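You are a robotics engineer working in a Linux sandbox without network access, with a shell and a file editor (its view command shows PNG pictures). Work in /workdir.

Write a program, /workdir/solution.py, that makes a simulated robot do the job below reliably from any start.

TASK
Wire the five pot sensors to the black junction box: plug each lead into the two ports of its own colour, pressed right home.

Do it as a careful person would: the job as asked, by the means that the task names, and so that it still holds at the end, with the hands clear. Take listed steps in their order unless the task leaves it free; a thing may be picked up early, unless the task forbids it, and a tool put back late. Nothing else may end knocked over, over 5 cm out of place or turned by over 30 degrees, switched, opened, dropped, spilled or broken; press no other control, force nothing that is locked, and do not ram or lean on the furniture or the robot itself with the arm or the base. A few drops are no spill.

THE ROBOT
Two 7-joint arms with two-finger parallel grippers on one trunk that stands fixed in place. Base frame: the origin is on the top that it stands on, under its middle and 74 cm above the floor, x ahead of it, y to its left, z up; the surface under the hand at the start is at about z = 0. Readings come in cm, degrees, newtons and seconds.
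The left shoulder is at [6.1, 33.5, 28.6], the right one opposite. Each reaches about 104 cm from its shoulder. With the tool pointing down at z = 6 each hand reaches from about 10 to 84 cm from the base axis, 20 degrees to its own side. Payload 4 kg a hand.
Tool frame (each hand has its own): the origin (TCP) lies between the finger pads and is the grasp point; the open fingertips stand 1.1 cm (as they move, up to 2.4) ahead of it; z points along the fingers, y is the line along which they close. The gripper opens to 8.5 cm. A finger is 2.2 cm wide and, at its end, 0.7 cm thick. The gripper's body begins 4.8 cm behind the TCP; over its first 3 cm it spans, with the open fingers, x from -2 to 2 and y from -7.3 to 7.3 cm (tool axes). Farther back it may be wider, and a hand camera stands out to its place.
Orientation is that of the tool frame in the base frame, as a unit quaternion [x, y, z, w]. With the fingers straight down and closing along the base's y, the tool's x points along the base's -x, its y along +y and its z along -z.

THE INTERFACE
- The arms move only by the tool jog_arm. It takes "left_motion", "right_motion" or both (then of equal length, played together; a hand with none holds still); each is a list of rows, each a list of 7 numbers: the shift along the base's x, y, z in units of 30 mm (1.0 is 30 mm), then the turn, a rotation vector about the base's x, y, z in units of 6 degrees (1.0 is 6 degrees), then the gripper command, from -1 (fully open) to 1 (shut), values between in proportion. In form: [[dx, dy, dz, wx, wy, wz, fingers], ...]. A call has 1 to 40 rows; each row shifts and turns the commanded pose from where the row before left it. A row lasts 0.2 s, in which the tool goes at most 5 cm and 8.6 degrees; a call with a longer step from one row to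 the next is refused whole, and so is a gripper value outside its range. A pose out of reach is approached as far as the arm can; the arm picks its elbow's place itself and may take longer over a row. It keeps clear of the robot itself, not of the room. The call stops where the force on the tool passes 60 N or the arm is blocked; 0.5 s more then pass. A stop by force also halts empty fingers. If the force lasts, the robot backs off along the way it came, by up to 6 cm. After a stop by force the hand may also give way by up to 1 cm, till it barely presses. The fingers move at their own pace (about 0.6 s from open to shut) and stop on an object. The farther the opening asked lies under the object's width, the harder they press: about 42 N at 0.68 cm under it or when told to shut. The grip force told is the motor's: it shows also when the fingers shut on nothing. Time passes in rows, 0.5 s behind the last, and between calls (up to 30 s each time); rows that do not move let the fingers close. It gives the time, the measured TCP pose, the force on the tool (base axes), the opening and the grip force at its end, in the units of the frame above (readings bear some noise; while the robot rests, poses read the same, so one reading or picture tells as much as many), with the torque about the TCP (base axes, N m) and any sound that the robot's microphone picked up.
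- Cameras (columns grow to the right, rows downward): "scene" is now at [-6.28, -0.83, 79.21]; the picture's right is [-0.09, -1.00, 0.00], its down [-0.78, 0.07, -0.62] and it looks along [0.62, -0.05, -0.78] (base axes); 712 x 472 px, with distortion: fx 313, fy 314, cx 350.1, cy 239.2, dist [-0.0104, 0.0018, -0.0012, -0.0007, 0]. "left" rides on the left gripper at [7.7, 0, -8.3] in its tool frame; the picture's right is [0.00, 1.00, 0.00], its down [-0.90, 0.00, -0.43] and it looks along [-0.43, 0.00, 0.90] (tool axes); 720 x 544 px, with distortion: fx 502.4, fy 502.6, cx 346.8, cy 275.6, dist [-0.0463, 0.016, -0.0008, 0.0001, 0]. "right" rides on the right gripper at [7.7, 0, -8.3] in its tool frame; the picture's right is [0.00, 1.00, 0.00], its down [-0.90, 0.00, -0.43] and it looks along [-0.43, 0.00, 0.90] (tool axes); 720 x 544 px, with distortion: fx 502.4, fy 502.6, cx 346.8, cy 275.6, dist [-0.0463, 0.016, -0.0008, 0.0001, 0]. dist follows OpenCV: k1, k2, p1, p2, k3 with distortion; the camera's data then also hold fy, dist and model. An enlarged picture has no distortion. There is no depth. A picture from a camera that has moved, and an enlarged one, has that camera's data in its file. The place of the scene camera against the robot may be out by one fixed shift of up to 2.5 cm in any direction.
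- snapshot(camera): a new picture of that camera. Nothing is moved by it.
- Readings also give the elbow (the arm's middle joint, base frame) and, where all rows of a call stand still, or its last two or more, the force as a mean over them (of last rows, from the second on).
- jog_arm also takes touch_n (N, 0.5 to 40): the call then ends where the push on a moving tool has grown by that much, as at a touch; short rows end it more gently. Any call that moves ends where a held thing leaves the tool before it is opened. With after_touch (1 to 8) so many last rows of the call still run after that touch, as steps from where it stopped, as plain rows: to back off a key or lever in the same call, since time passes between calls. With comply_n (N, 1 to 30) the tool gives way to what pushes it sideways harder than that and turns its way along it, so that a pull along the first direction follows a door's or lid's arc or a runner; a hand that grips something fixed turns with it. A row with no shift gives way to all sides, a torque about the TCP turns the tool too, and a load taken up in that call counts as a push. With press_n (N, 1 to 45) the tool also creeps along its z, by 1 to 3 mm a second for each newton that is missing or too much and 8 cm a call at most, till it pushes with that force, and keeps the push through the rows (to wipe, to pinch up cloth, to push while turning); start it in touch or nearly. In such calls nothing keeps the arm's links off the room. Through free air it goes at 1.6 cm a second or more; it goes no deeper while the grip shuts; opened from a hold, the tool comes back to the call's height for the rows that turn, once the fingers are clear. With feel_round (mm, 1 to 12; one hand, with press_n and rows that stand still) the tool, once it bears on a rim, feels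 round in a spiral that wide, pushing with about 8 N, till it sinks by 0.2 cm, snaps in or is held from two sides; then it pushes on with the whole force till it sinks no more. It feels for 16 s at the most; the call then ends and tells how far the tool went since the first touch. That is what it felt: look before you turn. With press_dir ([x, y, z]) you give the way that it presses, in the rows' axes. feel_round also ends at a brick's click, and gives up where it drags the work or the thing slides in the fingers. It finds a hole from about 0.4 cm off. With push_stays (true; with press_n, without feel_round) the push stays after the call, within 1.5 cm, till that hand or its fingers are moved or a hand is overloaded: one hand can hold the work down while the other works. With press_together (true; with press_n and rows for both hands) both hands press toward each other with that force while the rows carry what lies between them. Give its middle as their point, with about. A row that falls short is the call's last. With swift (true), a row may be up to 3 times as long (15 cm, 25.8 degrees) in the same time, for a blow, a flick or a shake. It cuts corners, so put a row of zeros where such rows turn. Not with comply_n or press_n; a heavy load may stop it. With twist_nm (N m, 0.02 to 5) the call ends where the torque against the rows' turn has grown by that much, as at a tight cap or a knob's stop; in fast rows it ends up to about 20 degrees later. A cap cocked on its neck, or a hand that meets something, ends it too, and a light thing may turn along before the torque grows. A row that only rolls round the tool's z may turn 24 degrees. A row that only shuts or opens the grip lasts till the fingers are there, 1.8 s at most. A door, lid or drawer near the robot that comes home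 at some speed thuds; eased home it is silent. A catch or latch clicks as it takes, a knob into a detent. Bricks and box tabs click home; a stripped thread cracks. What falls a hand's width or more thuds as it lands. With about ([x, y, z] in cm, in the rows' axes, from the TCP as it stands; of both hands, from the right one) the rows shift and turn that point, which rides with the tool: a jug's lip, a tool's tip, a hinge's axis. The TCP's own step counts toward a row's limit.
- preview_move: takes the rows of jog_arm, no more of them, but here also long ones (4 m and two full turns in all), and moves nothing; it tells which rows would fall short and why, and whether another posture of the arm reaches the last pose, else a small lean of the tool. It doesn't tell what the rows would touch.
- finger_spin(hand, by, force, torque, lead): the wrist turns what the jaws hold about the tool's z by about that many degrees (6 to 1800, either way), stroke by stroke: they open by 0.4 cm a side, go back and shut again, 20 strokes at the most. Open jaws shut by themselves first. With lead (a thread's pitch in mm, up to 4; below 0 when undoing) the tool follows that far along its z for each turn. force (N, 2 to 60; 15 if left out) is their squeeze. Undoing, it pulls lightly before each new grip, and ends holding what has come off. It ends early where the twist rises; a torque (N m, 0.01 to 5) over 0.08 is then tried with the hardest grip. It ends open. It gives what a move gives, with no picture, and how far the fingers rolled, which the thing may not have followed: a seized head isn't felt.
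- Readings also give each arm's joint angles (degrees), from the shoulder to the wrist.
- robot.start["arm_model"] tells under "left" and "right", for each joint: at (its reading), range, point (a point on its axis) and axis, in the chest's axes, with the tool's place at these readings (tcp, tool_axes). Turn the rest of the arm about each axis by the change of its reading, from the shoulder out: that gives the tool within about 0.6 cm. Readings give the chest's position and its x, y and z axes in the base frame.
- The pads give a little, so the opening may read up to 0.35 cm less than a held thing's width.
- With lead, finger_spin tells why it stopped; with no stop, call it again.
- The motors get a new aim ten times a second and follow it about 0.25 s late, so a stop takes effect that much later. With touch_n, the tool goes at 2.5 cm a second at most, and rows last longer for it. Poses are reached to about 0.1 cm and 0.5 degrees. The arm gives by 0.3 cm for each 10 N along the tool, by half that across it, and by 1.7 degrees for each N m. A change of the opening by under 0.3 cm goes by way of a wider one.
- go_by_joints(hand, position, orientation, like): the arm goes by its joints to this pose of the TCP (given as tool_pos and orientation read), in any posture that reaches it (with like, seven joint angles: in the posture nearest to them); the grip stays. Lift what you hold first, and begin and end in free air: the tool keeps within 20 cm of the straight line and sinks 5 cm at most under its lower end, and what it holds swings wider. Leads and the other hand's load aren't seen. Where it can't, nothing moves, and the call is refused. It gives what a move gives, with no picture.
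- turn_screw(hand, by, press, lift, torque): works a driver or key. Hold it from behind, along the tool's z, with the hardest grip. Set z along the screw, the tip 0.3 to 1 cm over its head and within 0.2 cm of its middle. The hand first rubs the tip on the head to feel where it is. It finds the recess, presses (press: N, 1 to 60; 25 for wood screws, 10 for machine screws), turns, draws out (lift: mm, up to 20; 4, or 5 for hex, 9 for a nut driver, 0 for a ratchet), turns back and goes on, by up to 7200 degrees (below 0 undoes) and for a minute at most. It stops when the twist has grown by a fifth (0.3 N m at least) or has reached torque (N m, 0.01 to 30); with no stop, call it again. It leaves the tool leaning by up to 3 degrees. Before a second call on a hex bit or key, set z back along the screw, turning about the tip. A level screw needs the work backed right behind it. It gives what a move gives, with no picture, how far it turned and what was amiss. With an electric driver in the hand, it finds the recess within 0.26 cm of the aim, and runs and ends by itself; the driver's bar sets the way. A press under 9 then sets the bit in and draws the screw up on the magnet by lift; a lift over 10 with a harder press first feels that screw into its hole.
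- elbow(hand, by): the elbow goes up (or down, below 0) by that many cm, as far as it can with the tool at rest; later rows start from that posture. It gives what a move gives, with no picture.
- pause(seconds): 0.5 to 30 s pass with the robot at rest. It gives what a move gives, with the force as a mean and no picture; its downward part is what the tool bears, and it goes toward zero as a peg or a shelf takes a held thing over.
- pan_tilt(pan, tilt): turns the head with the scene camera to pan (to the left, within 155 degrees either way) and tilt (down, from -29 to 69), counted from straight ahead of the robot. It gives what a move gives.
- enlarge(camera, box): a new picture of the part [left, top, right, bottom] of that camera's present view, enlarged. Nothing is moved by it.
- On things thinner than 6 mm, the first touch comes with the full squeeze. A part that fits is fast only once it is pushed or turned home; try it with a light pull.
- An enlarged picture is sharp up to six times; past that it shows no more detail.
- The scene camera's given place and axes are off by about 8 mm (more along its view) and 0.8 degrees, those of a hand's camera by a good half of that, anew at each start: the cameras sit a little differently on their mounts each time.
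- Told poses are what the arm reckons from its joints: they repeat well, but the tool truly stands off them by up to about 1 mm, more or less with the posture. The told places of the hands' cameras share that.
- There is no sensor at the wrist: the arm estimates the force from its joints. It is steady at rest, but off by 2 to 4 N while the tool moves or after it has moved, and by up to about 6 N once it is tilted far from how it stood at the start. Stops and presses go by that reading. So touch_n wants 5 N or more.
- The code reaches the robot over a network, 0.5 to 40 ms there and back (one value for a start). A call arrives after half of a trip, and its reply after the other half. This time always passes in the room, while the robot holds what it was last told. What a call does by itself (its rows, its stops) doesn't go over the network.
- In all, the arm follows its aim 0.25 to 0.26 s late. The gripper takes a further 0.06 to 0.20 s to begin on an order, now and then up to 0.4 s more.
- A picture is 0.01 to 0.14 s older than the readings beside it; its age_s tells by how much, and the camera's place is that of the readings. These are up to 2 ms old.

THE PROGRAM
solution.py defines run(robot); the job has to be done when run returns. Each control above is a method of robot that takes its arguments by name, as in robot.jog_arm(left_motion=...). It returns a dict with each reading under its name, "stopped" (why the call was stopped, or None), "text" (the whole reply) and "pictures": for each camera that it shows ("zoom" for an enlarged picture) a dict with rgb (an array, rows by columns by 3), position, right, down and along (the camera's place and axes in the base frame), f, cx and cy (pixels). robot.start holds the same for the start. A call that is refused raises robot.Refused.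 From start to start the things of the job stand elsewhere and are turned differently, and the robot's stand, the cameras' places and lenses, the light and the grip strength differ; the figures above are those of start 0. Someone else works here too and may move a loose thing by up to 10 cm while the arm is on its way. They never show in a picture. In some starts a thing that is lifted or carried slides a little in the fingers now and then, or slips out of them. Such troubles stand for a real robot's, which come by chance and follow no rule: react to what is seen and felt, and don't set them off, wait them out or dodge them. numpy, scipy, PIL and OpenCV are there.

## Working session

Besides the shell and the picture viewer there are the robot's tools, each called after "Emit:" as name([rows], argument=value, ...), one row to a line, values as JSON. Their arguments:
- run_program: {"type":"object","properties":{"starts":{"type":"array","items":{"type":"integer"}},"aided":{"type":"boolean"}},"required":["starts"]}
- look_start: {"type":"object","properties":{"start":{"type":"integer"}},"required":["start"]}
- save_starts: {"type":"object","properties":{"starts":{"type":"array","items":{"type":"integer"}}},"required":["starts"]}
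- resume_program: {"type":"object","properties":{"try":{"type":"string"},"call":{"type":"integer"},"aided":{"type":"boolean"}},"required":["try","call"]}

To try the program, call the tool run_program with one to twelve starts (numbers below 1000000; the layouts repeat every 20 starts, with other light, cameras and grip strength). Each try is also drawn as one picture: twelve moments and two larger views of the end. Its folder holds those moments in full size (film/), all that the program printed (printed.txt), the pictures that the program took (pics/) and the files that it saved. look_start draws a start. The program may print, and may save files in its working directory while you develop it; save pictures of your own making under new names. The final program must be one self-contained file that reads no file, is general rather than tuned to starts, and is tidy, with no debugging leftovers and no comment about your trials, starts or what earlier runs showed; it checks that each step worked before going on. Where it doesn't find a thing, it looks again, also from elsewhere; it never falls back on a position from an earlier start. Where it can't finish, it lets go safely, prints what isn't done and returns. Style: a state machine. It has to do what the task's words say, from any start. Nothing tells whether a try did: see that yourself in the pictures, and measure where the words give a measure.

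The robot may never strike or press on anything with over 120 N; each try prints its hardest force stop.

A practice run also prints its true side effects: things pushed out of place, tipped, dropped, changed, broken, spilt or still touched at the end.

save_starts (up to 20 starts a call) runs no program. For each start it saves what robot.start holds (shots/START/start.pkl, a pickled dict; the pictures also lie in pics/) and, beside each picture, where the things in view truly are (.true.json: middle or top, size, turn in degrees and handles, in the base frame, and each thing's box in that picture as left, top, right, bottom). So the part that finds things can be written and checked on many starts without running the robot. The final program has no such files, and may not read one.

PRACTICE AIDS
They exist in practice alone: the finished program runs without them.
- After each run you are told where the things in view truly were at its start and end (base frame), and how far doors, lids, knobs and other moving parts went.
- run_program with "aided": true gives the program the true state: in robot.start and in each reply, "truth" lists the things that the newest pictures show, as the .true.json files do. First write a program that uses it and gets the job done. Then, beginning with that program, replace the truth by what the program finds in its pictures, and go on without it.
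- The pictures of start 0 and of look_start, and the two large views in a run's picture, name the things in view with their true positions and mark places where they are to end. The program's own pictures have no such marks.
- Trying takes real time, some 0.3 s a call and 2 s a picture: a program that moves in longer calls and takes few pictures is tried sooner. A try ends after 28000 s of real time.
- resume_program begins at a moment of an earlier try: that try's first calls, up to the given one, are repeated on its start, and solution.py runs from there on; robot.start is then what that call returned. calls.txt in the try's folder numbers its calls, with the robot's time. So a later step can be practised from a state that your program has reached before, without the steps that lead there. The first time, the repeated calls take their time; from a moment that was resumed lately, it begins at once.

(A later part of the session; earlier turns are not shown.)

Emit:
run_program(starts=[408,409,410,411,412,413,414,415,416,417,418,419])

```text
start 408: the program ran to its end; ended at 1079 s after 451 calls; force stops 0; side effects: none; picture: runs/032_start408/film.png
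truly, at the start (base frame, cm): red lead middle [71.0, 60.5, 0.3]; red plug middle [63.8, 52.1, 0.7], turned 131.0 degrees; red plug middle [61.2, 55.2, 0.7], turned 131.0 degrees; yellow lead middle [67.8, -17.1, 0.3]; yellow plug middle [60.1, -25.1, 0.7], turned 127.0 degrees; yellow plug middle [57.8, -21.8, 0.7], turned 127.0 degrees; green lead middle [33.1, -27.4, 0.3]; green plug middle [27.7, -17.8, 0.7], turned 21.0 degrees; green plug middle [31.4, -16.5, 0.7], turned 21.0 degrees; blue lead middle [59.9, -42.5, 0.3]; blue plug middle [48.9, -42.4, 0.7], turned 81.0 degrees; blue plug middle [49.6, -38.5, 0.7], turned 81.0 degrees; white lead middle [57.8, 60.3, 0.3]; white plug middle [46.9, 58.2, 0.7], turned 92.0 degrees; white plug middle [46.9, 62.2, 0.7], turned 92.0 degrees; sensor bar middle [50.4, 13.8, 2.7], turned 113.0 degrees
truly, at the end (base frame, cm): red lead middle [61.9, 4.2, 9.6]; red plug middle [53.8, 1.3, 5.3], turned -8.0 degrees; red plug middle [58.7, 12.3, 5.1], turned -132.0 degrees; yellow lead middle [49.7, 13.3, 7.8]; yellow plug middle [55.1, 20.7, 5.1], turned -102.0 degrees; yellow plug middle [51.3, 7.2, 5.3], turned -51.0 degrees; green lead middle [54.4, 12.5, 6.8]; green plug middle [60.5, 8.1, 5.1], turned -109.0 degrees; green plug middle [48.8, 13.0, 5.3], turned -34.0 degrees; blue lead middle [45.3, 22.7, 8.0]; blue plug middle [53.2, 25.0, 5.2], turned -98.0 degrees; blue plug middle [46.2, 18.9, 5.4], turned -23.0 degrees; white lead middle [49.9, 23.5, 6.5]; white plug middle [56.9, 16.5, 5.1], turned -72.0 degrees; white plug middle [43.7, 24.8, 5.3], turned 31.0 degrees
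All ten plugs are pressed home.

start 409: the program ran to its end; ended at 1067 s after 461 calls; force stops 0; side effects: none; picture: runs/032_start409/film.png
truly, at the start (base frame, cm): red lead middle [66.9, 48.5, 0.3]; red plug middle [58.7, 41.0, 0.7], turned 124.0 degrees; red plug middle [56.6, 44.4, 0.7], turned 125.0 degrees; yellow lead middle [55.9, -33.3, 0.3]; yellow plug middle [46.1, -38.4, 0.7], turned 108.0 degrees; yellow plug middle [44.9, -34.5, 0.7], turned 109.0 degrees; green lead middle [37.6, -47.6, 0.3]; green plug middle [35.2, -36.7, 0.7], turned 4.0 degrees; green plug middle [39.2, -36.6, 0.7], turned 3.0 degrees; blue lead middle [62.0, -46.4, 0.3]; blue plug middle [51.8, -50.8, 0.7], turned 105.0 degrees; blue plug middle [50.9, -46.9, 0.7], turned 105.0 degrees; white lead middle [46.2, 45.7, 0.3]; white plug middle [35.4, 43.0, 0.7], turned 95.0 degrees; white plug middle [35.2, 47.0, 0.7], turned 95.0 degrees; sensor bar middle [50.1, 2.5, 2.7], turned 74.0 degrees
truly, at the end (base frame, cm): red lead middle [48.0, -3.4, 6.1]; red plug middle [55.6, -3.8, 5.1], turned -76.0 degrees; red plug middle [44.9, -9.3, 5.3], turned -13.0 degrees; yellow lead middle [55.7, -4.1, 8.9]; yellow plug middle [46.6, -3.1, 5.4], turned 25.0 degrees; yellow plug middle [58.1, 5.0, 5.1], turned -118.0 degrees; green lead middle [55.3, -0.4, 6.9]; green plug middle [54.3, -8.2, 5.1], turned -134.0 degrees; green plug middle [48.4, 3.0, 5.3], turned -17.0 degrees; blue lead middle [53.4, 13.3, 6.3]; blue plug middle [59.3, 9.4, 5.1], turned -119.0 degrees; blue plug middle [50.0, 9.2, 5.4], turned -37.0 degrees; white lead middle [51.2, 5.4, 12.9]; white plug middle [51.9, 15.3, 5.3], turned -18.0 degrees; white plug middle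 [56.8, 0.6, 5.1], turned -120.0 degrees; sensor bar middle [50.1, 2.5, 2.7], turned 74.0 degrees
All ten plugs are pressed home.

start 410: the program ran to its end; ended at 1252 s after 523 calls; force stops 0; side effects: none; picture: runs/032_start410/film.png
truly, at the start (base frame, cm): red lead middle [71.3, 51.9, 0.3]; red plug middle [62.7, 44.9, 0.7], turned 121.0 degrees; red plug middle [60.8, 48.4, 0.7], turned 121.0 degrees; yellow lead middle [62.6, -38.6, 0.5]; yellow plug middle [51.7, -36.9, 0.7], turned 73.0 degrees; yellow plug middle [52.6, -34.1, 0.7], turned 68.0 degrees; green lead middle [27.9, -40.3, 0.3]; green plug middle [26.9, -29.2, 0.7], turned -3.0 degrees; green plug middle [30.8, -29.6, 0.7], turned -3.0 degrees; blue lead middle [66.3, -37.6, 0.4]; blue plug middle [59.2, -46.3, 0.7], turned 42.0 degrees; blue plug middle [56.8, -43.2, 0.7], turned 41.0 degrees; white lead middle [50.6, 63.6, 0.3]; white plug middle [40.2, 59.7, 0.7], turned 102.0 degrees; white plug middle [39.5, 63.6, 0.7], turned 102.0 degrees; sensor bar middle [51.2, 11.3, 2.7], turned 98.0 degrees
truly, at the end (base frame, cm): red lead middle [59.9, -0.8, 11.0]; red plug middle [51.2, -1.6, 5.3], turned -8.0 degrees; red plug middle [58.8, 7.7, 5.1], turned -132.0 degrees; yellow lead middle [49.5, 12.7, 7.8]; yellow plug middle [57.5, 16.9, 5.1], turned -122.0 degrees; yellow plug middle [50.3, 4.7, 5.3], turned -6.0 degrees; green lead middle [57.6, 10.7, 7.5]; green plug middle [59.4, 3.2, 5.1], turned -126.0 degrees; green plug middle [49.5, 11.1, 5.3], turned -15.0 degrees; blue lead middle [56.1, 13.6, 10.1]; blue plug middle [48.6, 17.4, 5.4], turned 27.0 degrees; blue plug middle [56.8, 21.4, 5.2], turned -112.0 degrees; white lead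 middle [53.3, 20.6, 6.6]; white plug middle [58.1, 12.4, 5.2], turned -70.0 degrees; white plug middle [47.6, 23.8, 5.3], turned 11.0 degrees
yellow, pick_up: a finger came down on something
yellow, pick_up: a finger came down on something
All ten plugs are pressed home.

start 411: the program ran to its end; ended at 1099 s after 474 calls; force stops 0; side effects: none; picture: runs/032_start411/film.png
truly, at the start (base frame, cm): red lead middle [52.6, 46.8, 0.4]; red plug middle [44.6, 39.0, 0.7], turned 107.0 degrees; red plug middle [42.4, 42.4, 0.7], turned 126.0 degrees; yellow lead middle [65.2, -38.3, 0.3]; yellow plug middle [54.8, -42.3, 0.7], turned 102.0 degrees; yellow plug middle [54.1, -38.3, 0.7], turned 103.0 degrees; green lead middle [31.7, -54.2, 0.3]; green plug middle [27.1, -44.1, 0.7], turned 16.0 degrees; green plug middle [31.0, -43.2, 0.7], turned 16.0 degrees; blue lead middle [75.5, -62.7, 0.0]; blue plug middle [64.4, -63.3, 0.7], turned 72.0 degrees; blue plug middle [64.9, -59.3, 0.7], turned 75.0 degrees; white lead middle [48.6, 41.1, 0.3]; white plug middle [40.8, 33.2, 0.7], turned 127.0 degrees; white plug middle [38.5, 36.5, 0.7], turned 127.0 degrees; sensor bar middle [50.5, -2.6, 2.7], turned 66.0 degrees
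truly, at the end (base frame, cm): red lead middle [52.2, -17.0, 11.8]; red plug middle [43.6, -13.6, 5.3], turned -28.0 degrees; red plug middle [55.0, -9.7, 5.1], turned -129.0 degrees; yellow lead middle [53.3, -10.0, 10.3]; yellow plug middle [46.2, -7.7, 5.3], turned 20.0 degrees; yellow plug middle [58.7, -1.3, 5.1], turned -116.0 degrees; green lead middle [52.6, -6.1, 6.7]; green plug middle [53.1, -13.9, 5.1], turned -123.0 degrees; green plug middle [48.8, -1.9, 5.3], turned -26.0 degrees; blue lead middle [53.3, 1.1, 8.9]; blue plug middle [60.6, 2.9, 5.1], turned -111.0 degrees; blue plug middle [51.6, 4.0, 5.4], turned -46.0 degrees; white lead middle [51.3, -0.6, 10.4]; white plug middle [54.1, 9.8, 5.3], turned -27.0 degrees; white plug middle [56.9, -5.5, 5.1], turned -120.0 degrees; sensor bar middle [50.5, -2.6, 2.7], turned 66.0 degrees
All ten plugs are pressed home.

start 412: the program ran to its end; ended at 1104 s after 479 calls; force stops 0; side effects: none; picture: runs/032_start412/film.png
truly, at the start (base frame, cm): red lead middle [49.0, 37.4, 0.5]; red plug middle [40.7, 30.3, 0.7], turned 120.0 degrees; red plug middle [38.7, 33.3, 0.7], turned 128.0 degrees; yellow lead middle [72.7, -49.4, 0.2]; yellow plug middle [61.7, -50.4, 0.7], turned 87.0 degrees; yellow plug middle [62.0, -46.4, 0.7], turned 86.0 degrees; green lead middle [36.4, -48.0, 0.3]; green plug middle [35.1, -37.1, 0.7], turned -2.0 degrees; green plug middle [39.1, -37.3, 0.7], turned -2.0 degrees; blue lead middle [65.7, -53.6, 0.3]; blue plug middle [55.1, -55.1, 0.7], turned 99.0 degrees; blue plug middle [54.6, -51.1, 0.7], turned 100.0 degrees; white lead middle [48.4, 42.0, 0.5]; white plug middle [38.4, 46.9, 0.7], turned 48.0 degrees; white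 plug middle [40.8, 50.0, 0.7], turned 51.0 degrees; sensor bar middle [49.8, -3.2, 2.7], turned 86.0 degrees
truly, at the end (base frame, cm): red lead middle [50.0, -12.7, 6.5]; red plug middle [56.5, -8.3, 5.2], turned -64.0 degrees; red plug middle [47.0, -15.8, 5.4], turned -28.0 degrees; yellow lead middle [48.7, -2.0, 7.9]; yellow plug middle [57.2, 0.9, 5.1], turned -123.0 degrees; yellow plug middle [47.5, -9.4, 5.3], turned -39.0 degrees; green lead middle [55.6, -5.1, 6.6]; green plug middle [56.1, -12.9, 5.1], turned -130.0 degrees; green plug middle [48.1, -3.0, 5.3], turned -29.0 degrees; blue lead middle [51.7, 9.5, 8.8]; blue plug middle [57.5, 5.4, 5.1], turned -141.0 degrees; blue plug middle [48.5, 3.4, 5.3], turned -17.0 degrees; white lead middle [50.5, -0.2, 7.9]; white plug middle [56.8, -3.7, 5.1], turned -2.0 degrees; white plug middle [49.0, 9.7, 5.3], turned -86.0 degrees; sensor bar middle [49.8, -3.2, 2.7], turned 86.0 degrees
All ten plugs are pressed home.

start 413: the program ran to its end; ended at 1113 s after 468 calls; force stops 0; side effects: none; picture: runs/032_start413/film.png
truly, at the start (base frame, cm): red lead middle [67.1, 46.1, 0.3]; red plug middle [58.0, 39.8, 0.7], turned 117.0 degrees; red plug middle [56.4, 43.4, 0.7], turned 117.0 degrees; yellow lead middle [67.5, -38.4, 0.3]; yellow plug middle [58.5, -44.9, 0.7], turned 117.0 degrees; yellow plug middle [56.8, -41.3, 0.7], turned 117.0 degrees; green lead middle [44.7, -52.7, 0.3]; green plug middle [42.6, -41.9, 0.7], turned 6.0 degrees; green plug middle [46.6, -41.6, 0.7], turned 7.0 degrees; blue lead middle [59.5, -57.6, 0.3]; blue plug middle [48.6, -55.7, 0.7], turned 72.0 degrees; blue plug middle [50.0, -52.0, 0.7], turned 72.0 degrees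; white lead middle [49.5, 51.4, 0.3]; white plug middle [38.5, 49.5, 0.7], turned 91.0 degrees; white plug middle [38.6, 53.5, 0.7], turned 91.0 degrees; sensor bar middle [53.3, 0.5, 2.7], turned 77.0 degrees
truly, at the end (base frame, cm): red lead middle [56.7, -13.0, 12.7]; red plug middle [48.6, -11.5, 5.4], turned -33.0 degrees; red plug middle [59.1, -5.5, 5.1], turned -114.0 degrees; yellow lead middle [53.1, 3.0, 7.2]; yellow plug middle [61.1, 3.4, 5.1], turned -113.0 degrees; yellow plug middle [50.1, -5.3, 5.3], turned -31.0 degrees; green lead middle [50.5, -7.9, 7.0]; green plug middle [51.5, 0.9, 5.4], turned 8.0 degrees; green plug middle [58.0, -10.0, 5.3], turned -106.0 degrees; blue lead middle [55.1, 10.4, 7.9]; blue plug middle [62.2, 7.9, 5.1], turned -113.0 degrees; blue plug middle [52.9, 7.2, 5.3], turned -36.0 degrees; white lead middle [57.1, 8.4, 7.4]; white plug middle [60.1, -1.0, 5.1], turned -76.0 degrees; white plug middle [54.3, 13.4, 5.4], turned -11.0 degrees; sensor bar middle [53.3, 0.5, 2.7], turned 77.0 degrees
All ten plugs are pressed home.

start 414: the program ran to its end; ended at 1109 s after 465 calls; force stops 0; side effects: none; picture: runs/032_start414/film.png
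truly, at the start (base frame, cm): red lead middle [53.4, 57.1, 0.3]; red plug middle [42.3, 57.8, 0.7], turned 78.0 degrees; red plug middle [43.3, 61.7, 0.7], turned 78.0 degrees; yellow lead middle [73.8, -36.3, 0.5]; yellow plug middle [63.4, -32.8, 0.7], turned 51.0 degrees; yellow plug middle [64.5, -30.6, 0.7], turned -21.0 degrees; green lead middle [39.8, -30.0, 0.3]; green plug middle [39.4, -19.0, 0.7], turned -7.0 degrees; green plug middle [43.4, -19.6, 0.7], turned -7.0 degrees; blue lead middle [70.8, -35.3, 0.3]; blue plug middle [62.9, -43.1, 0.7], turned 123.0 degrees; blue plug middle [60.5, -39.5, 0.7], turned 123.0 degrees; white lead middle [71.5, 67.7, 0.3]; white plug middle [61.6, 62.6, 0.7], turned 109.0 degrees; white plug middle [60.5, 66.4, 0.7], turned 109.0 degrees; sensor bar middle [49.9, 13.1, 2.7], turned 103.0 degrees
truly, at the end (base frame, cm): red lead middle [60.1, 2.5, 11.4]; red plug middle [51.1, 0.2, 5.3], turned -22.0 degrees; red plug middle [57.8, 10.2, 5.1], turned -109.0 degrees; yellow lead middle [56.4, 8.7, 10.9]; yellow plug middle [49.6, 6.4, 5.3], turned 43.0 degrees; yellow plug middle [55.6, 19.2, 5.1], turned -105.0 degrees; green lead middle [56.2, 12.7, 7.5]; green plug middle [58.8, 5.8, 5.1], turned -109.0 degrees; green plug middle [48.1, 12.7, 5.3], turned -23.0 degrees; blue lead middle [46.1, 23.0, 8.1]; blue plug middle [54.6, 23.6, 5.1], turned -110.0 degrees; blue plug middle [46.7, 18.9, 5.3], turned 11.0 degrees; white lead middle [50.7, 22.1, 6.6]; white plug middle [56.7, 14.7, 5.1], turned -63.0 degrees; white plug middle [45.1, 25.1, 5.4], turned 14.0 degrees
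All ten plugs are pressed home.

start 415: the program ran to its end; ended at 1098 s after 468 calls; force stops 0; side effects: none; picture: runs/032_start415/film.png
truly, at the start (base frame, cm): red lead middle [67.9, 45.4, 0.4]; red plug middle [58.9, 37.8, 0.7], turned 126.0 degrees; red plug middle [58.0, 42.2, 0.7], turned 38.0 degrees; yellow lead middle [69.0, -42.2, 1.5]; yellow plug middle [57.9, -43.2, 0.7], turned -84.0 degrees; yellow plug middle [58.9, -38.7, 0.7], turned -103.0 degrees; green lead middle [28.5, -46.0, 0.3]; green plug middle [29.7, -35.0, 0.7], turned -15.0 degrees; green plug middle [33.5, -36.1, 0.7], turned -15.0 degrees; blue lead middle [59.6, -44.0, 0.3]; blue plug middle [48.6, -41.4, 0.7], turned 71.0 degrees; blue plug middle [50.6, -38.0, 0.7], turned 70.0 degrees; white lead middle [58.2, 49.0, 1.4]; white plug middle [48.2, 53.0, 0.7], turned 63.0 degrees; white plug middle [49.8, 55.8, 0.7], turned 48.0 degrees; sensor bar middle [55.0, 3.7, 2.7], turned 91.0 degrees
truly, at the end (base frame, cm): red lead middle [54.7, -2.4, 5.7]; red plug middle [62.1, -0.8, 5.1], turned -86.0 degrees; red plug middle [53.4, -9.1, 5.3], turned -13.0 degrees; yellow lead middle [58.2, -0.4, 9.0]; yellow plug middle [61.9, 8.4, 5.1], turned -27.0 degrees; yellow plug middle [53.3, -2.7, 5.3], turned -81.0 degrees; green lead middle [60.9, 1.9, 7.4]; green plug middle [62.1, -5.4, 5.1], turned -118.0 degrees; green plug middle [53.2, 3.7, 5.3], turned -17.0 degrees; blue lead middle [53.9, 14.0, 8.1]; blue plug middle [61.9, 13.0, 5.1], turned -113.0 degrees; blue plug middle [53.1, 10.1, 5.3], turned -21.0 degrees; white lead middle [55.2, 11.1, 6.8]; white plug middle [53.0, 16.5, 5.3], turned 179.0 degrees; white plug middle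 [62.0, 3.8, 5.1], turned 119.0 degrees; sensor bar middle [55.0, 3.7, 2.7], turned 91.0 degrees
All ten plugs are pressed home.

start 416: the program ran to its end; ended at 1080 s after 452 calls; force stops 0; side effects: none; picture: runs/032_start416/film.png
truly, at the start (base frame, cm): red lead middle [67.5, 31.6, 0.3]; red plug middle [60.1, 23.3, 0.7], turned 130.0 degrees; red plug middle [57.7, 26.4, 0.7], turned 130.0 degrees; yellow lead middle [72.4, -45.7, 0.3]; yellow plug middle [62.6, -50.9, 0.7], turned 109.0 degrees; yellow plug middle [61.4, -47.1, 0.7], turned 110.0 degrees; green lead middle [29.9, -50.5, 0.3]; green plug middle [31.1, -39.5, 0.7], turned -15.0 degrees; green plug middle [34.9, -40.7, 0.7], turned -15.0 degrees; blue lead middle [71.2, -59.3, 0.3]; blue plug middle [60.5, -62.2, 0.7], turned 96.0 degrees; blue plug middle [60.2, -58.2, 0.7], turned 97.0 degrees; white lead middle [56.3, 42.9, 0.3]; white plug middle [46.3, 38.3, 0.7], turned 106.0 degrees; white plug middle [45.3, 42.2, 0.7], turned 106.0 degrees; sensor bar middle [51.3, -3.7, 2.7], turned 88.0 degrees
truly, at the end (base frame, cm): red lead middle [58.3, -16.9, 10.4]; red plug middle [49.0, -16.4, 5.3], turned -34.0 degrees; red plug middle [58.2, -8.6, 5.1], turned -120.0 degrees; yellow lead middle [56.5, -9.6, 11.0]; yellow plug middle [49.3, -10.0, 5.3], turned 26.0 degrees; yellow plug middle [58.5, 0.6, 5.1], turned -117.0 degrees; green lead middle [57.0, -5.8, 7.0]; green plug middle [58.0, -13.2, 5.1], turned -122.0 degrees; green plug middle [49.5, -3.6, 5.3], turned -27.0 degrees; blue lead middle [50.6, 6.6, 8.0]; blue plug middle [58.7, 5.2, 5.1], turned -122.0 degrees; blue plug middle [49.8, 2.8, 5.3], turned -30.0 degrees; white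 lead middle [55.0, 5.0, 6.6]; white plug middle [58.3, -4.0, 5.1], turned -78.0 degrees; white plug middle [50.0, 9.2, 5.3], turned -1.0 degrees; sensor bar middle [51.3, -3.7, 2.7], turned 88.0 degrees
All ten plugs are pressed home.

start 417: the program ran to its end; ended at 1070 s after 457 calls; force stops 0; side effects: none; picture: runs/032_start417/film.png
truly, at the start (base frame, cm): red lead middle [56.7, 34.4, 0.3]; red plug middle [45.7, 33.7, 0.7], turned 85.0 degrees; red plug middle [46.1, 37.6, 0.7], turned 85.0 degrees; yellow lead middle [66.5, -35.4, 0.3]; yellow plug middle [55.9, -38.7, 0.7], turned 99.0 degrees; yellow plug middle [55.5, -34.7, 0.7], turned 99.0 degrees; green lead middle [37.0, -39.4, 0.3]; green plug middle [38.3, -28.4, 0.7], turned -15.0 degrees; green plug middle [42.1, -29.6, 0.7], turned -15.0 degrees; blue lead middle [62.8, -54.1, 0.3]; blue plug middle [51.7, -54.0, 0.7], turned 81.0 degrees; blue plug middle [52.5, -50.1, 0.7], turned 81.0 degrees; white lead middle [53.6, 50.1, 0.3]; white plug middle [43.1, 53.7, 0.7], turned 62.0 degrees; white plug middle [45.1, 57.2, 0.7], turned 62.0 degrees; sensor bar middle [50.2, 3.4, 2.7], turned 88.0 degrees
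truly, at the end (base frame, cm): red lead middle [57.1, -9.4, 11.6]; red plug middle [48.0, -9.3, 5.3], turned -21.0 degrees; red plug middle [57.1, -1.4, 5.1], turned -141.0 degrees; yellow lead middle [55.3, -2.5, 11.2]; yellow plug middle [48.2, -2.9, 5.3], turned 23.0 degrees; yellow plug middle [57.4, 7.7, 5.1], turned -115.0 degrees; green lead middle [56.0, 1.6, 6.8]; green plug middle [56.9, -6.0, 5.1], turned -127.0 degrees; green plug middle [48.4, 3.5, 5.3], turned -20.0 degrees; blue lead middle [49.4, 13.9, 8.1]; blue plug middle [57.5, 12.3, 5.1], turned -124.0 degrees; blue plug middle [48.6, 9.9, 5.3], turned -22.0 degrees; white lead middle [53.9, 12.0, 6.6]; white plug middle [57.2, 3.2, 5.1], turned -74.0 degrees; white plug middle [48.9, 16.3, 5.3], turned 1.0 degrees; sensor bar middle [50.2, 3.4, 2.7], turned 88.0 degrees
All ten plugs are pressed home.

start 418: the program ran to its end; ended at 1079 s after 442 calls; force stops 0; side effects: none; picture: runs/032_start418/film.png
truly, at the start (base frame, cm): red lead middle [70.8, 63.1, 0.3]; red plug middle [63.1, 55.0, 0.7], turned 128.0 degrees; red plug middle [60.8, 58.2, 0.7], turned 128.0 degrees; yellow lead middle [68.1, -22.8, 0.3]; yellow plug middle [57.1, -23.3, 0.7], turned 84.0 degrees; yellow plug middle [57.6, -19.3, 0.7], turned 84.0 degrees; green lead middle [24.1, -20.8, 0.3]; green plug middle [28.0, -10.5, 0.7], turned -29.0 degrees; green plug middle [31.4, -12.5, 0.7], turned -29.0 degrees; blue lead middle [70.0, -34.3, 0.3]; blue plug middle [62.0, -42.0, 0.7], turned 125.0 degrees; blue plug middle [59.8, -38.7, 0.7], turned 125.0 degrees; white lead middle [49.4, 67.2, 0.3]; white plug middle [39.7, 61.8, 0.7], turned 110.0 degrees; white plug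 middle [38.5, 65.6, 0.7], turned 110.0 degrees; sensor bar middle [51.5, 14.2, 2.7], turned 111.0 degrees
truly, at the end (base frame, cm): red lead middle [53.3, 8.3, 6.0]; red plug middle [59.7, 12.4, 5.1], turned -63.0 degrees; red plug middle [54.4, 1.6, 5.3], turned -5.0 degrees; yellow lead middle [60.1, 12.1, 9.4]; yellow plug middle [52.1, 7.6, 5.3], turned 35.0 degrees; yellow plug middle [56.4, 21.0, 5.1], turned -99.0 degrees; green lead middle [57.8, 14.9, 7.6]; green plug middle [61.3, 8.1, 5.1], turned -103.0 degrees; green plug middle [49.8, 13.6, 5.3], turned -4.0 degrees; blue lead middle [46.7, 23.7, 8.4]; blue plug middle [54.8, 25.3, 5.1], turned -103.0 degrees; blue plug middle [47.6, 19.6, 5.3], turned 0.0 degrees; white lead middle [51.5, 23.8, 6.6]; white plug middle [58.1, 16.7, 5.1], turned -60.0 degrees; white plug middle [45.3, 25.6, 5.3], turned 23.0 degrees
All ten plugs are pressed home.

start 419: the program ran to its end; ended at 1215 s after 521 calls; force stops 0; side effects: none; picture: runs/032_start419/film.png
truly, at the start (base frame, cm): red lead middle [74.7, 51.1, 0.1]; red plug middle [64.4, 47.0, 0.7], turned 96.0 degrees; red plug middle [63.6, 51.0, 0.7], turned 97.0 degrees; yellow lead middle [59.1, -15.6, 0.3]; yellow plug middle [49.9, -21.8, 0.7], turned 116.0 degrees; yellow plug middle [48.3, -18.1, 0.7], turned 116.0 degrees; green lead middle [33.1, -27.4, 0.3]; green plug middle [35.2, -16.5, 0.7], turned -20.0 degrees; green plug middle [38.9, -18.0, 0.7], turned -20.0 degrees; blue lead middle [65.3, -42.5, 0.3]; blue plug middle [54.3, -43.4, 0.7], turned 86.0 degrees; blue plug middle [54.7, -39.4, 0.7], turned 86.0 degrees; white lead middle [60.1, 68.1, 0.3]; white plug middle [50.0, 63.6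, 0.7], turned 105.0 degrees; white plug middle [49.0, 67.5, 0.7], turned 105.0 degrees; sensor bar middle [50.9, 17.1, 2.7], turned 113.0 degrees
truly, at the end (base frame, cm): red lead middle [53.0, 11.3, 6.1]; red plug middle [59.2, 15.6, 5.1], turned -58.0 degrees; red plug middle [54.3, 4.6, 5.3], turned -5.0 degrees; yellow lead middle [49.5, 17.4, 7.9]; yellow plug middle [55.6, 24.1, 5.1], turned -103.0 degrees; yellow plug middle [51.8, 10.5, 5.3], turned -25.0 degrees; green lead middle [57.2, 17.9, 7.5]; green plug middle [61.0, 11.3, 5.1], turned -101.0 degrees; green plug middle [49.3, 16.4, 5.3], turned -14.0 degrees; blue lead middle [46.1, 25.9, 8.0]; blue plug middle [53.8, 28.3, 5.1], turned -99.0 degrees; blue plug middle [46.8, 22.3, 5.3], turned -14.0 degrees; white lead middle [50.6, 26.5, 6.6]; white plug middle [57.4, 19.8, 5.1], turned -56.0 degrees; white plug middle [44.3, 28.2, 5.3], turned 25.0 degrees; sensor bar middle [50.9, 17.1, 2.7], turned 113.0 degrees
white, hand_over: the free plug does not come to rest where it can be taken
All ten plugs are pressed home.
```

```bash
cd /workdir && md5sum solution.py final_v1.py && ls runs/032_start413 && ls runs/032_start413/pics | tail -30 && cat runs/032_start413/printed.txt | tail -40 && wc -l solution.py
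```

```text
76ca9c768ab31f9d795b09ecc98dadcb  solution.py
76ca9c768ab31f9d795b09ecc98dadcb  final_v1.py
calls.txt
film
film.png
pics
printed.txt
solution.py
503_zoom.json
503_zoom.png
504_zoom.json
504_zoom.png
505_zoom.json
505_zoom.png
506_zoom.json
506_zoom.png
507_zoom.json
507_zoom.png
508_zoom.json
508_zoom.png
509_zoom.json
509_zoom.png
510_zoom.json
510_zoom.png
511_zoom.json
511_zoom.png
512_zoom.json
512_zoom.png
515_right.json
515_right.png
516_zoom.json
516_zoom.png
517_zoom.json
517_zoom.png
520_left.json
520_left.png
521_zoom.json
521_zoom.png
All ten plugs are pressed home.
1731 solution.py
```

View /workdir/runs/032_start413/film.png

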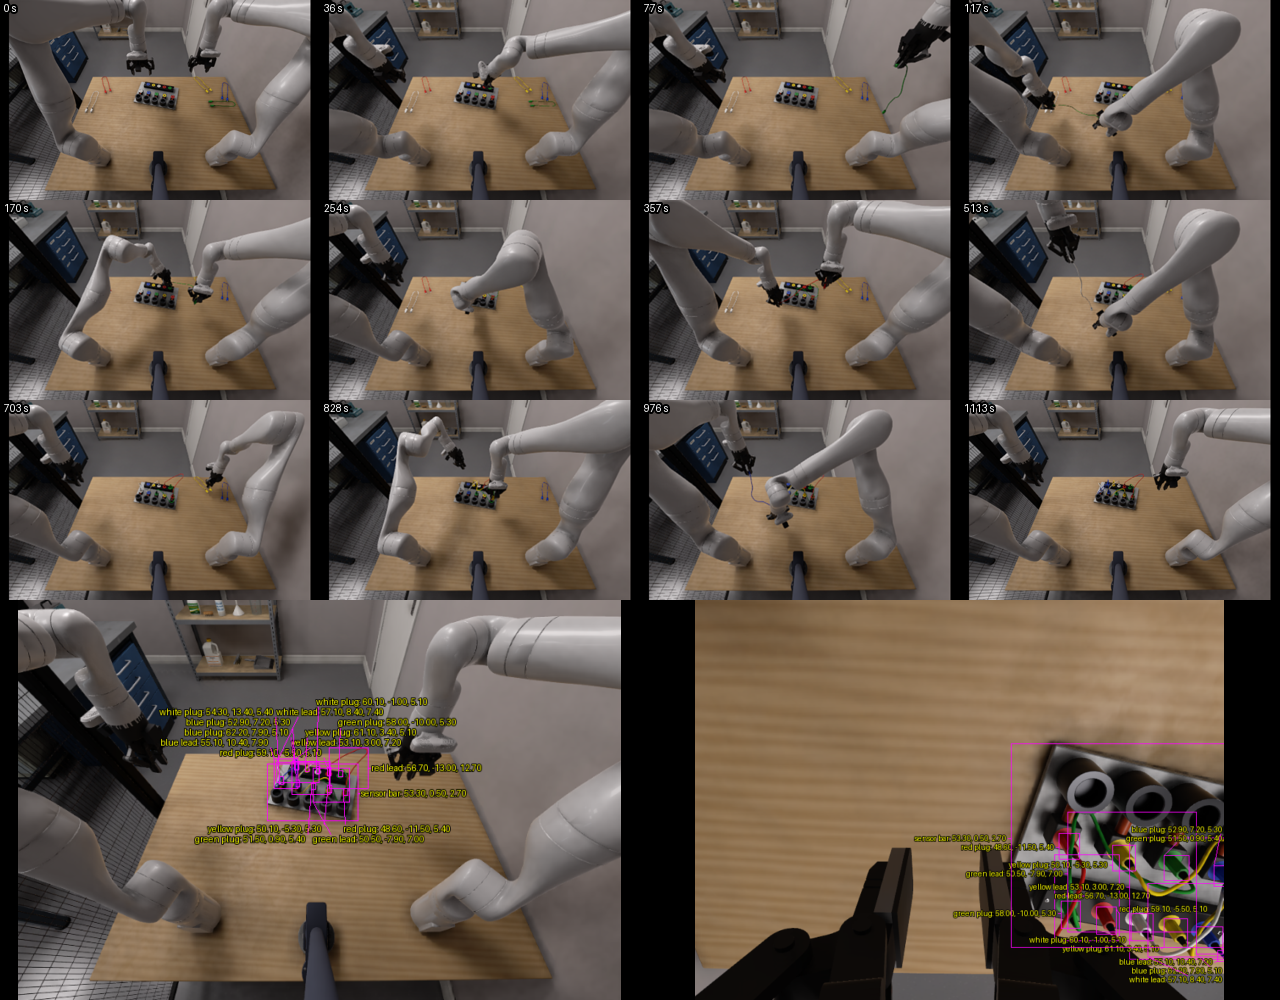

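```bash
cd /workdir; ls src dev; tail -60 runs/032_start413/calls.txt | cut -c1-200
```

```text
dev:
am.py
ba.py
cal.pkl
dbg.py
e1.py
e2.py
e3.py
ed.py
fake.py
faults.py
film.py
film2.py
foot2.py
footstat.py
hostat.py
insp.py
jogfit.py
kin.py
lagstat.py
lagstat2.py
lib0.py
load.py
mont.py
montage.py
montage2.py
moved.py
names.py
ortho.py
resume.py
s.sh
seat2.py
seat3.py
seatstat.py
side.py
st.py
st.sh
t1.py
t10.py
t11.py
t12.py
t13.py
t14.py
t15.py
t16.py
t17.py
t18.py
t2.py
t3.py
t4.py
t5.py
t6.py
t7.py
t8.py
t9.py
tr.sh
trf.sh
tug.py
v.sh
wrap.py
zs.py

src:
a_base.py
b_kin.py
c_rig.py
d_view.py
e_board.py
e_plug.py
f_plan.py
g_eyes.py
h_job.py
409 977.9 s go_by_joints
410 979.8 s go_by_joints
411 983.7 s jog_arm
412 983.8 s snapshot
413 988.0 s jog_arm
414 988.0 s enlarge
415 989.2 s jog_arm
416 991.3 s jog_arm
417 996.4 s jog_arm
418 997.2 s jog_arm
419 1000.8 s jog_arm
420 1001.7 s jog_arm
421 1002.4 s jog_arm
422 1007.0 s jog_arm
423 1007.0 s enlarge
424 1015.7 s jog_arm
425 1024.2 s jog_arm
426 1032.8 s jog_arm
427 1033.9 s jog_arm
428 1038.0 s go_by_joints
429 1041.9 s go_by_joints
430 1041.9 s snapshot
431 1045.9 s jog_arm
432 1046.0 s enlarge
433 1047.2 s jog_arm
434 1049.3 s jog_arm
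435 1054.4 s jog_arm
436 1055.3 s jog_arm
437 1059.0 s jog_arm
438 1060.0 s jog_arm
439 1060.8 s jog_arm
440 1065.3 s jog_arm
441 1065.3 s enlarge
442 1074.0 s jog_arm
443 1083.3 s jog_arm
444 1088.0 s jog_arm
445 1088.8 s jog_arm
446 1090.3 s go_by_joints
447 1090.3 s snapshot
448 1091.2 s enlarge
449 1091.3 s enlarge
450 1091.5 s enlarge
451 1091.6 s enlarge
452 1091.8 s enlarge
453 1092.0 s enlarge
454 1092.1 s enlarge
455 1092.3 s enlarge
456 1092.4 s enlarge
457 1092.6 s enlarge
458 1093.4 s jog_arm
459 1096.0 s go_by_joints
460 1096.0 s snapshot
461 1096.8 s enlarge
462 1097.0 s enlarge
463 1103.2 s go_by_joints
464 1107.3 s go_by_joints
465 1107.4 s snapshot
466 1108.4 s enlarge
467 1112.7 s go_by_joints
468 1113.4 s jog_arm
```

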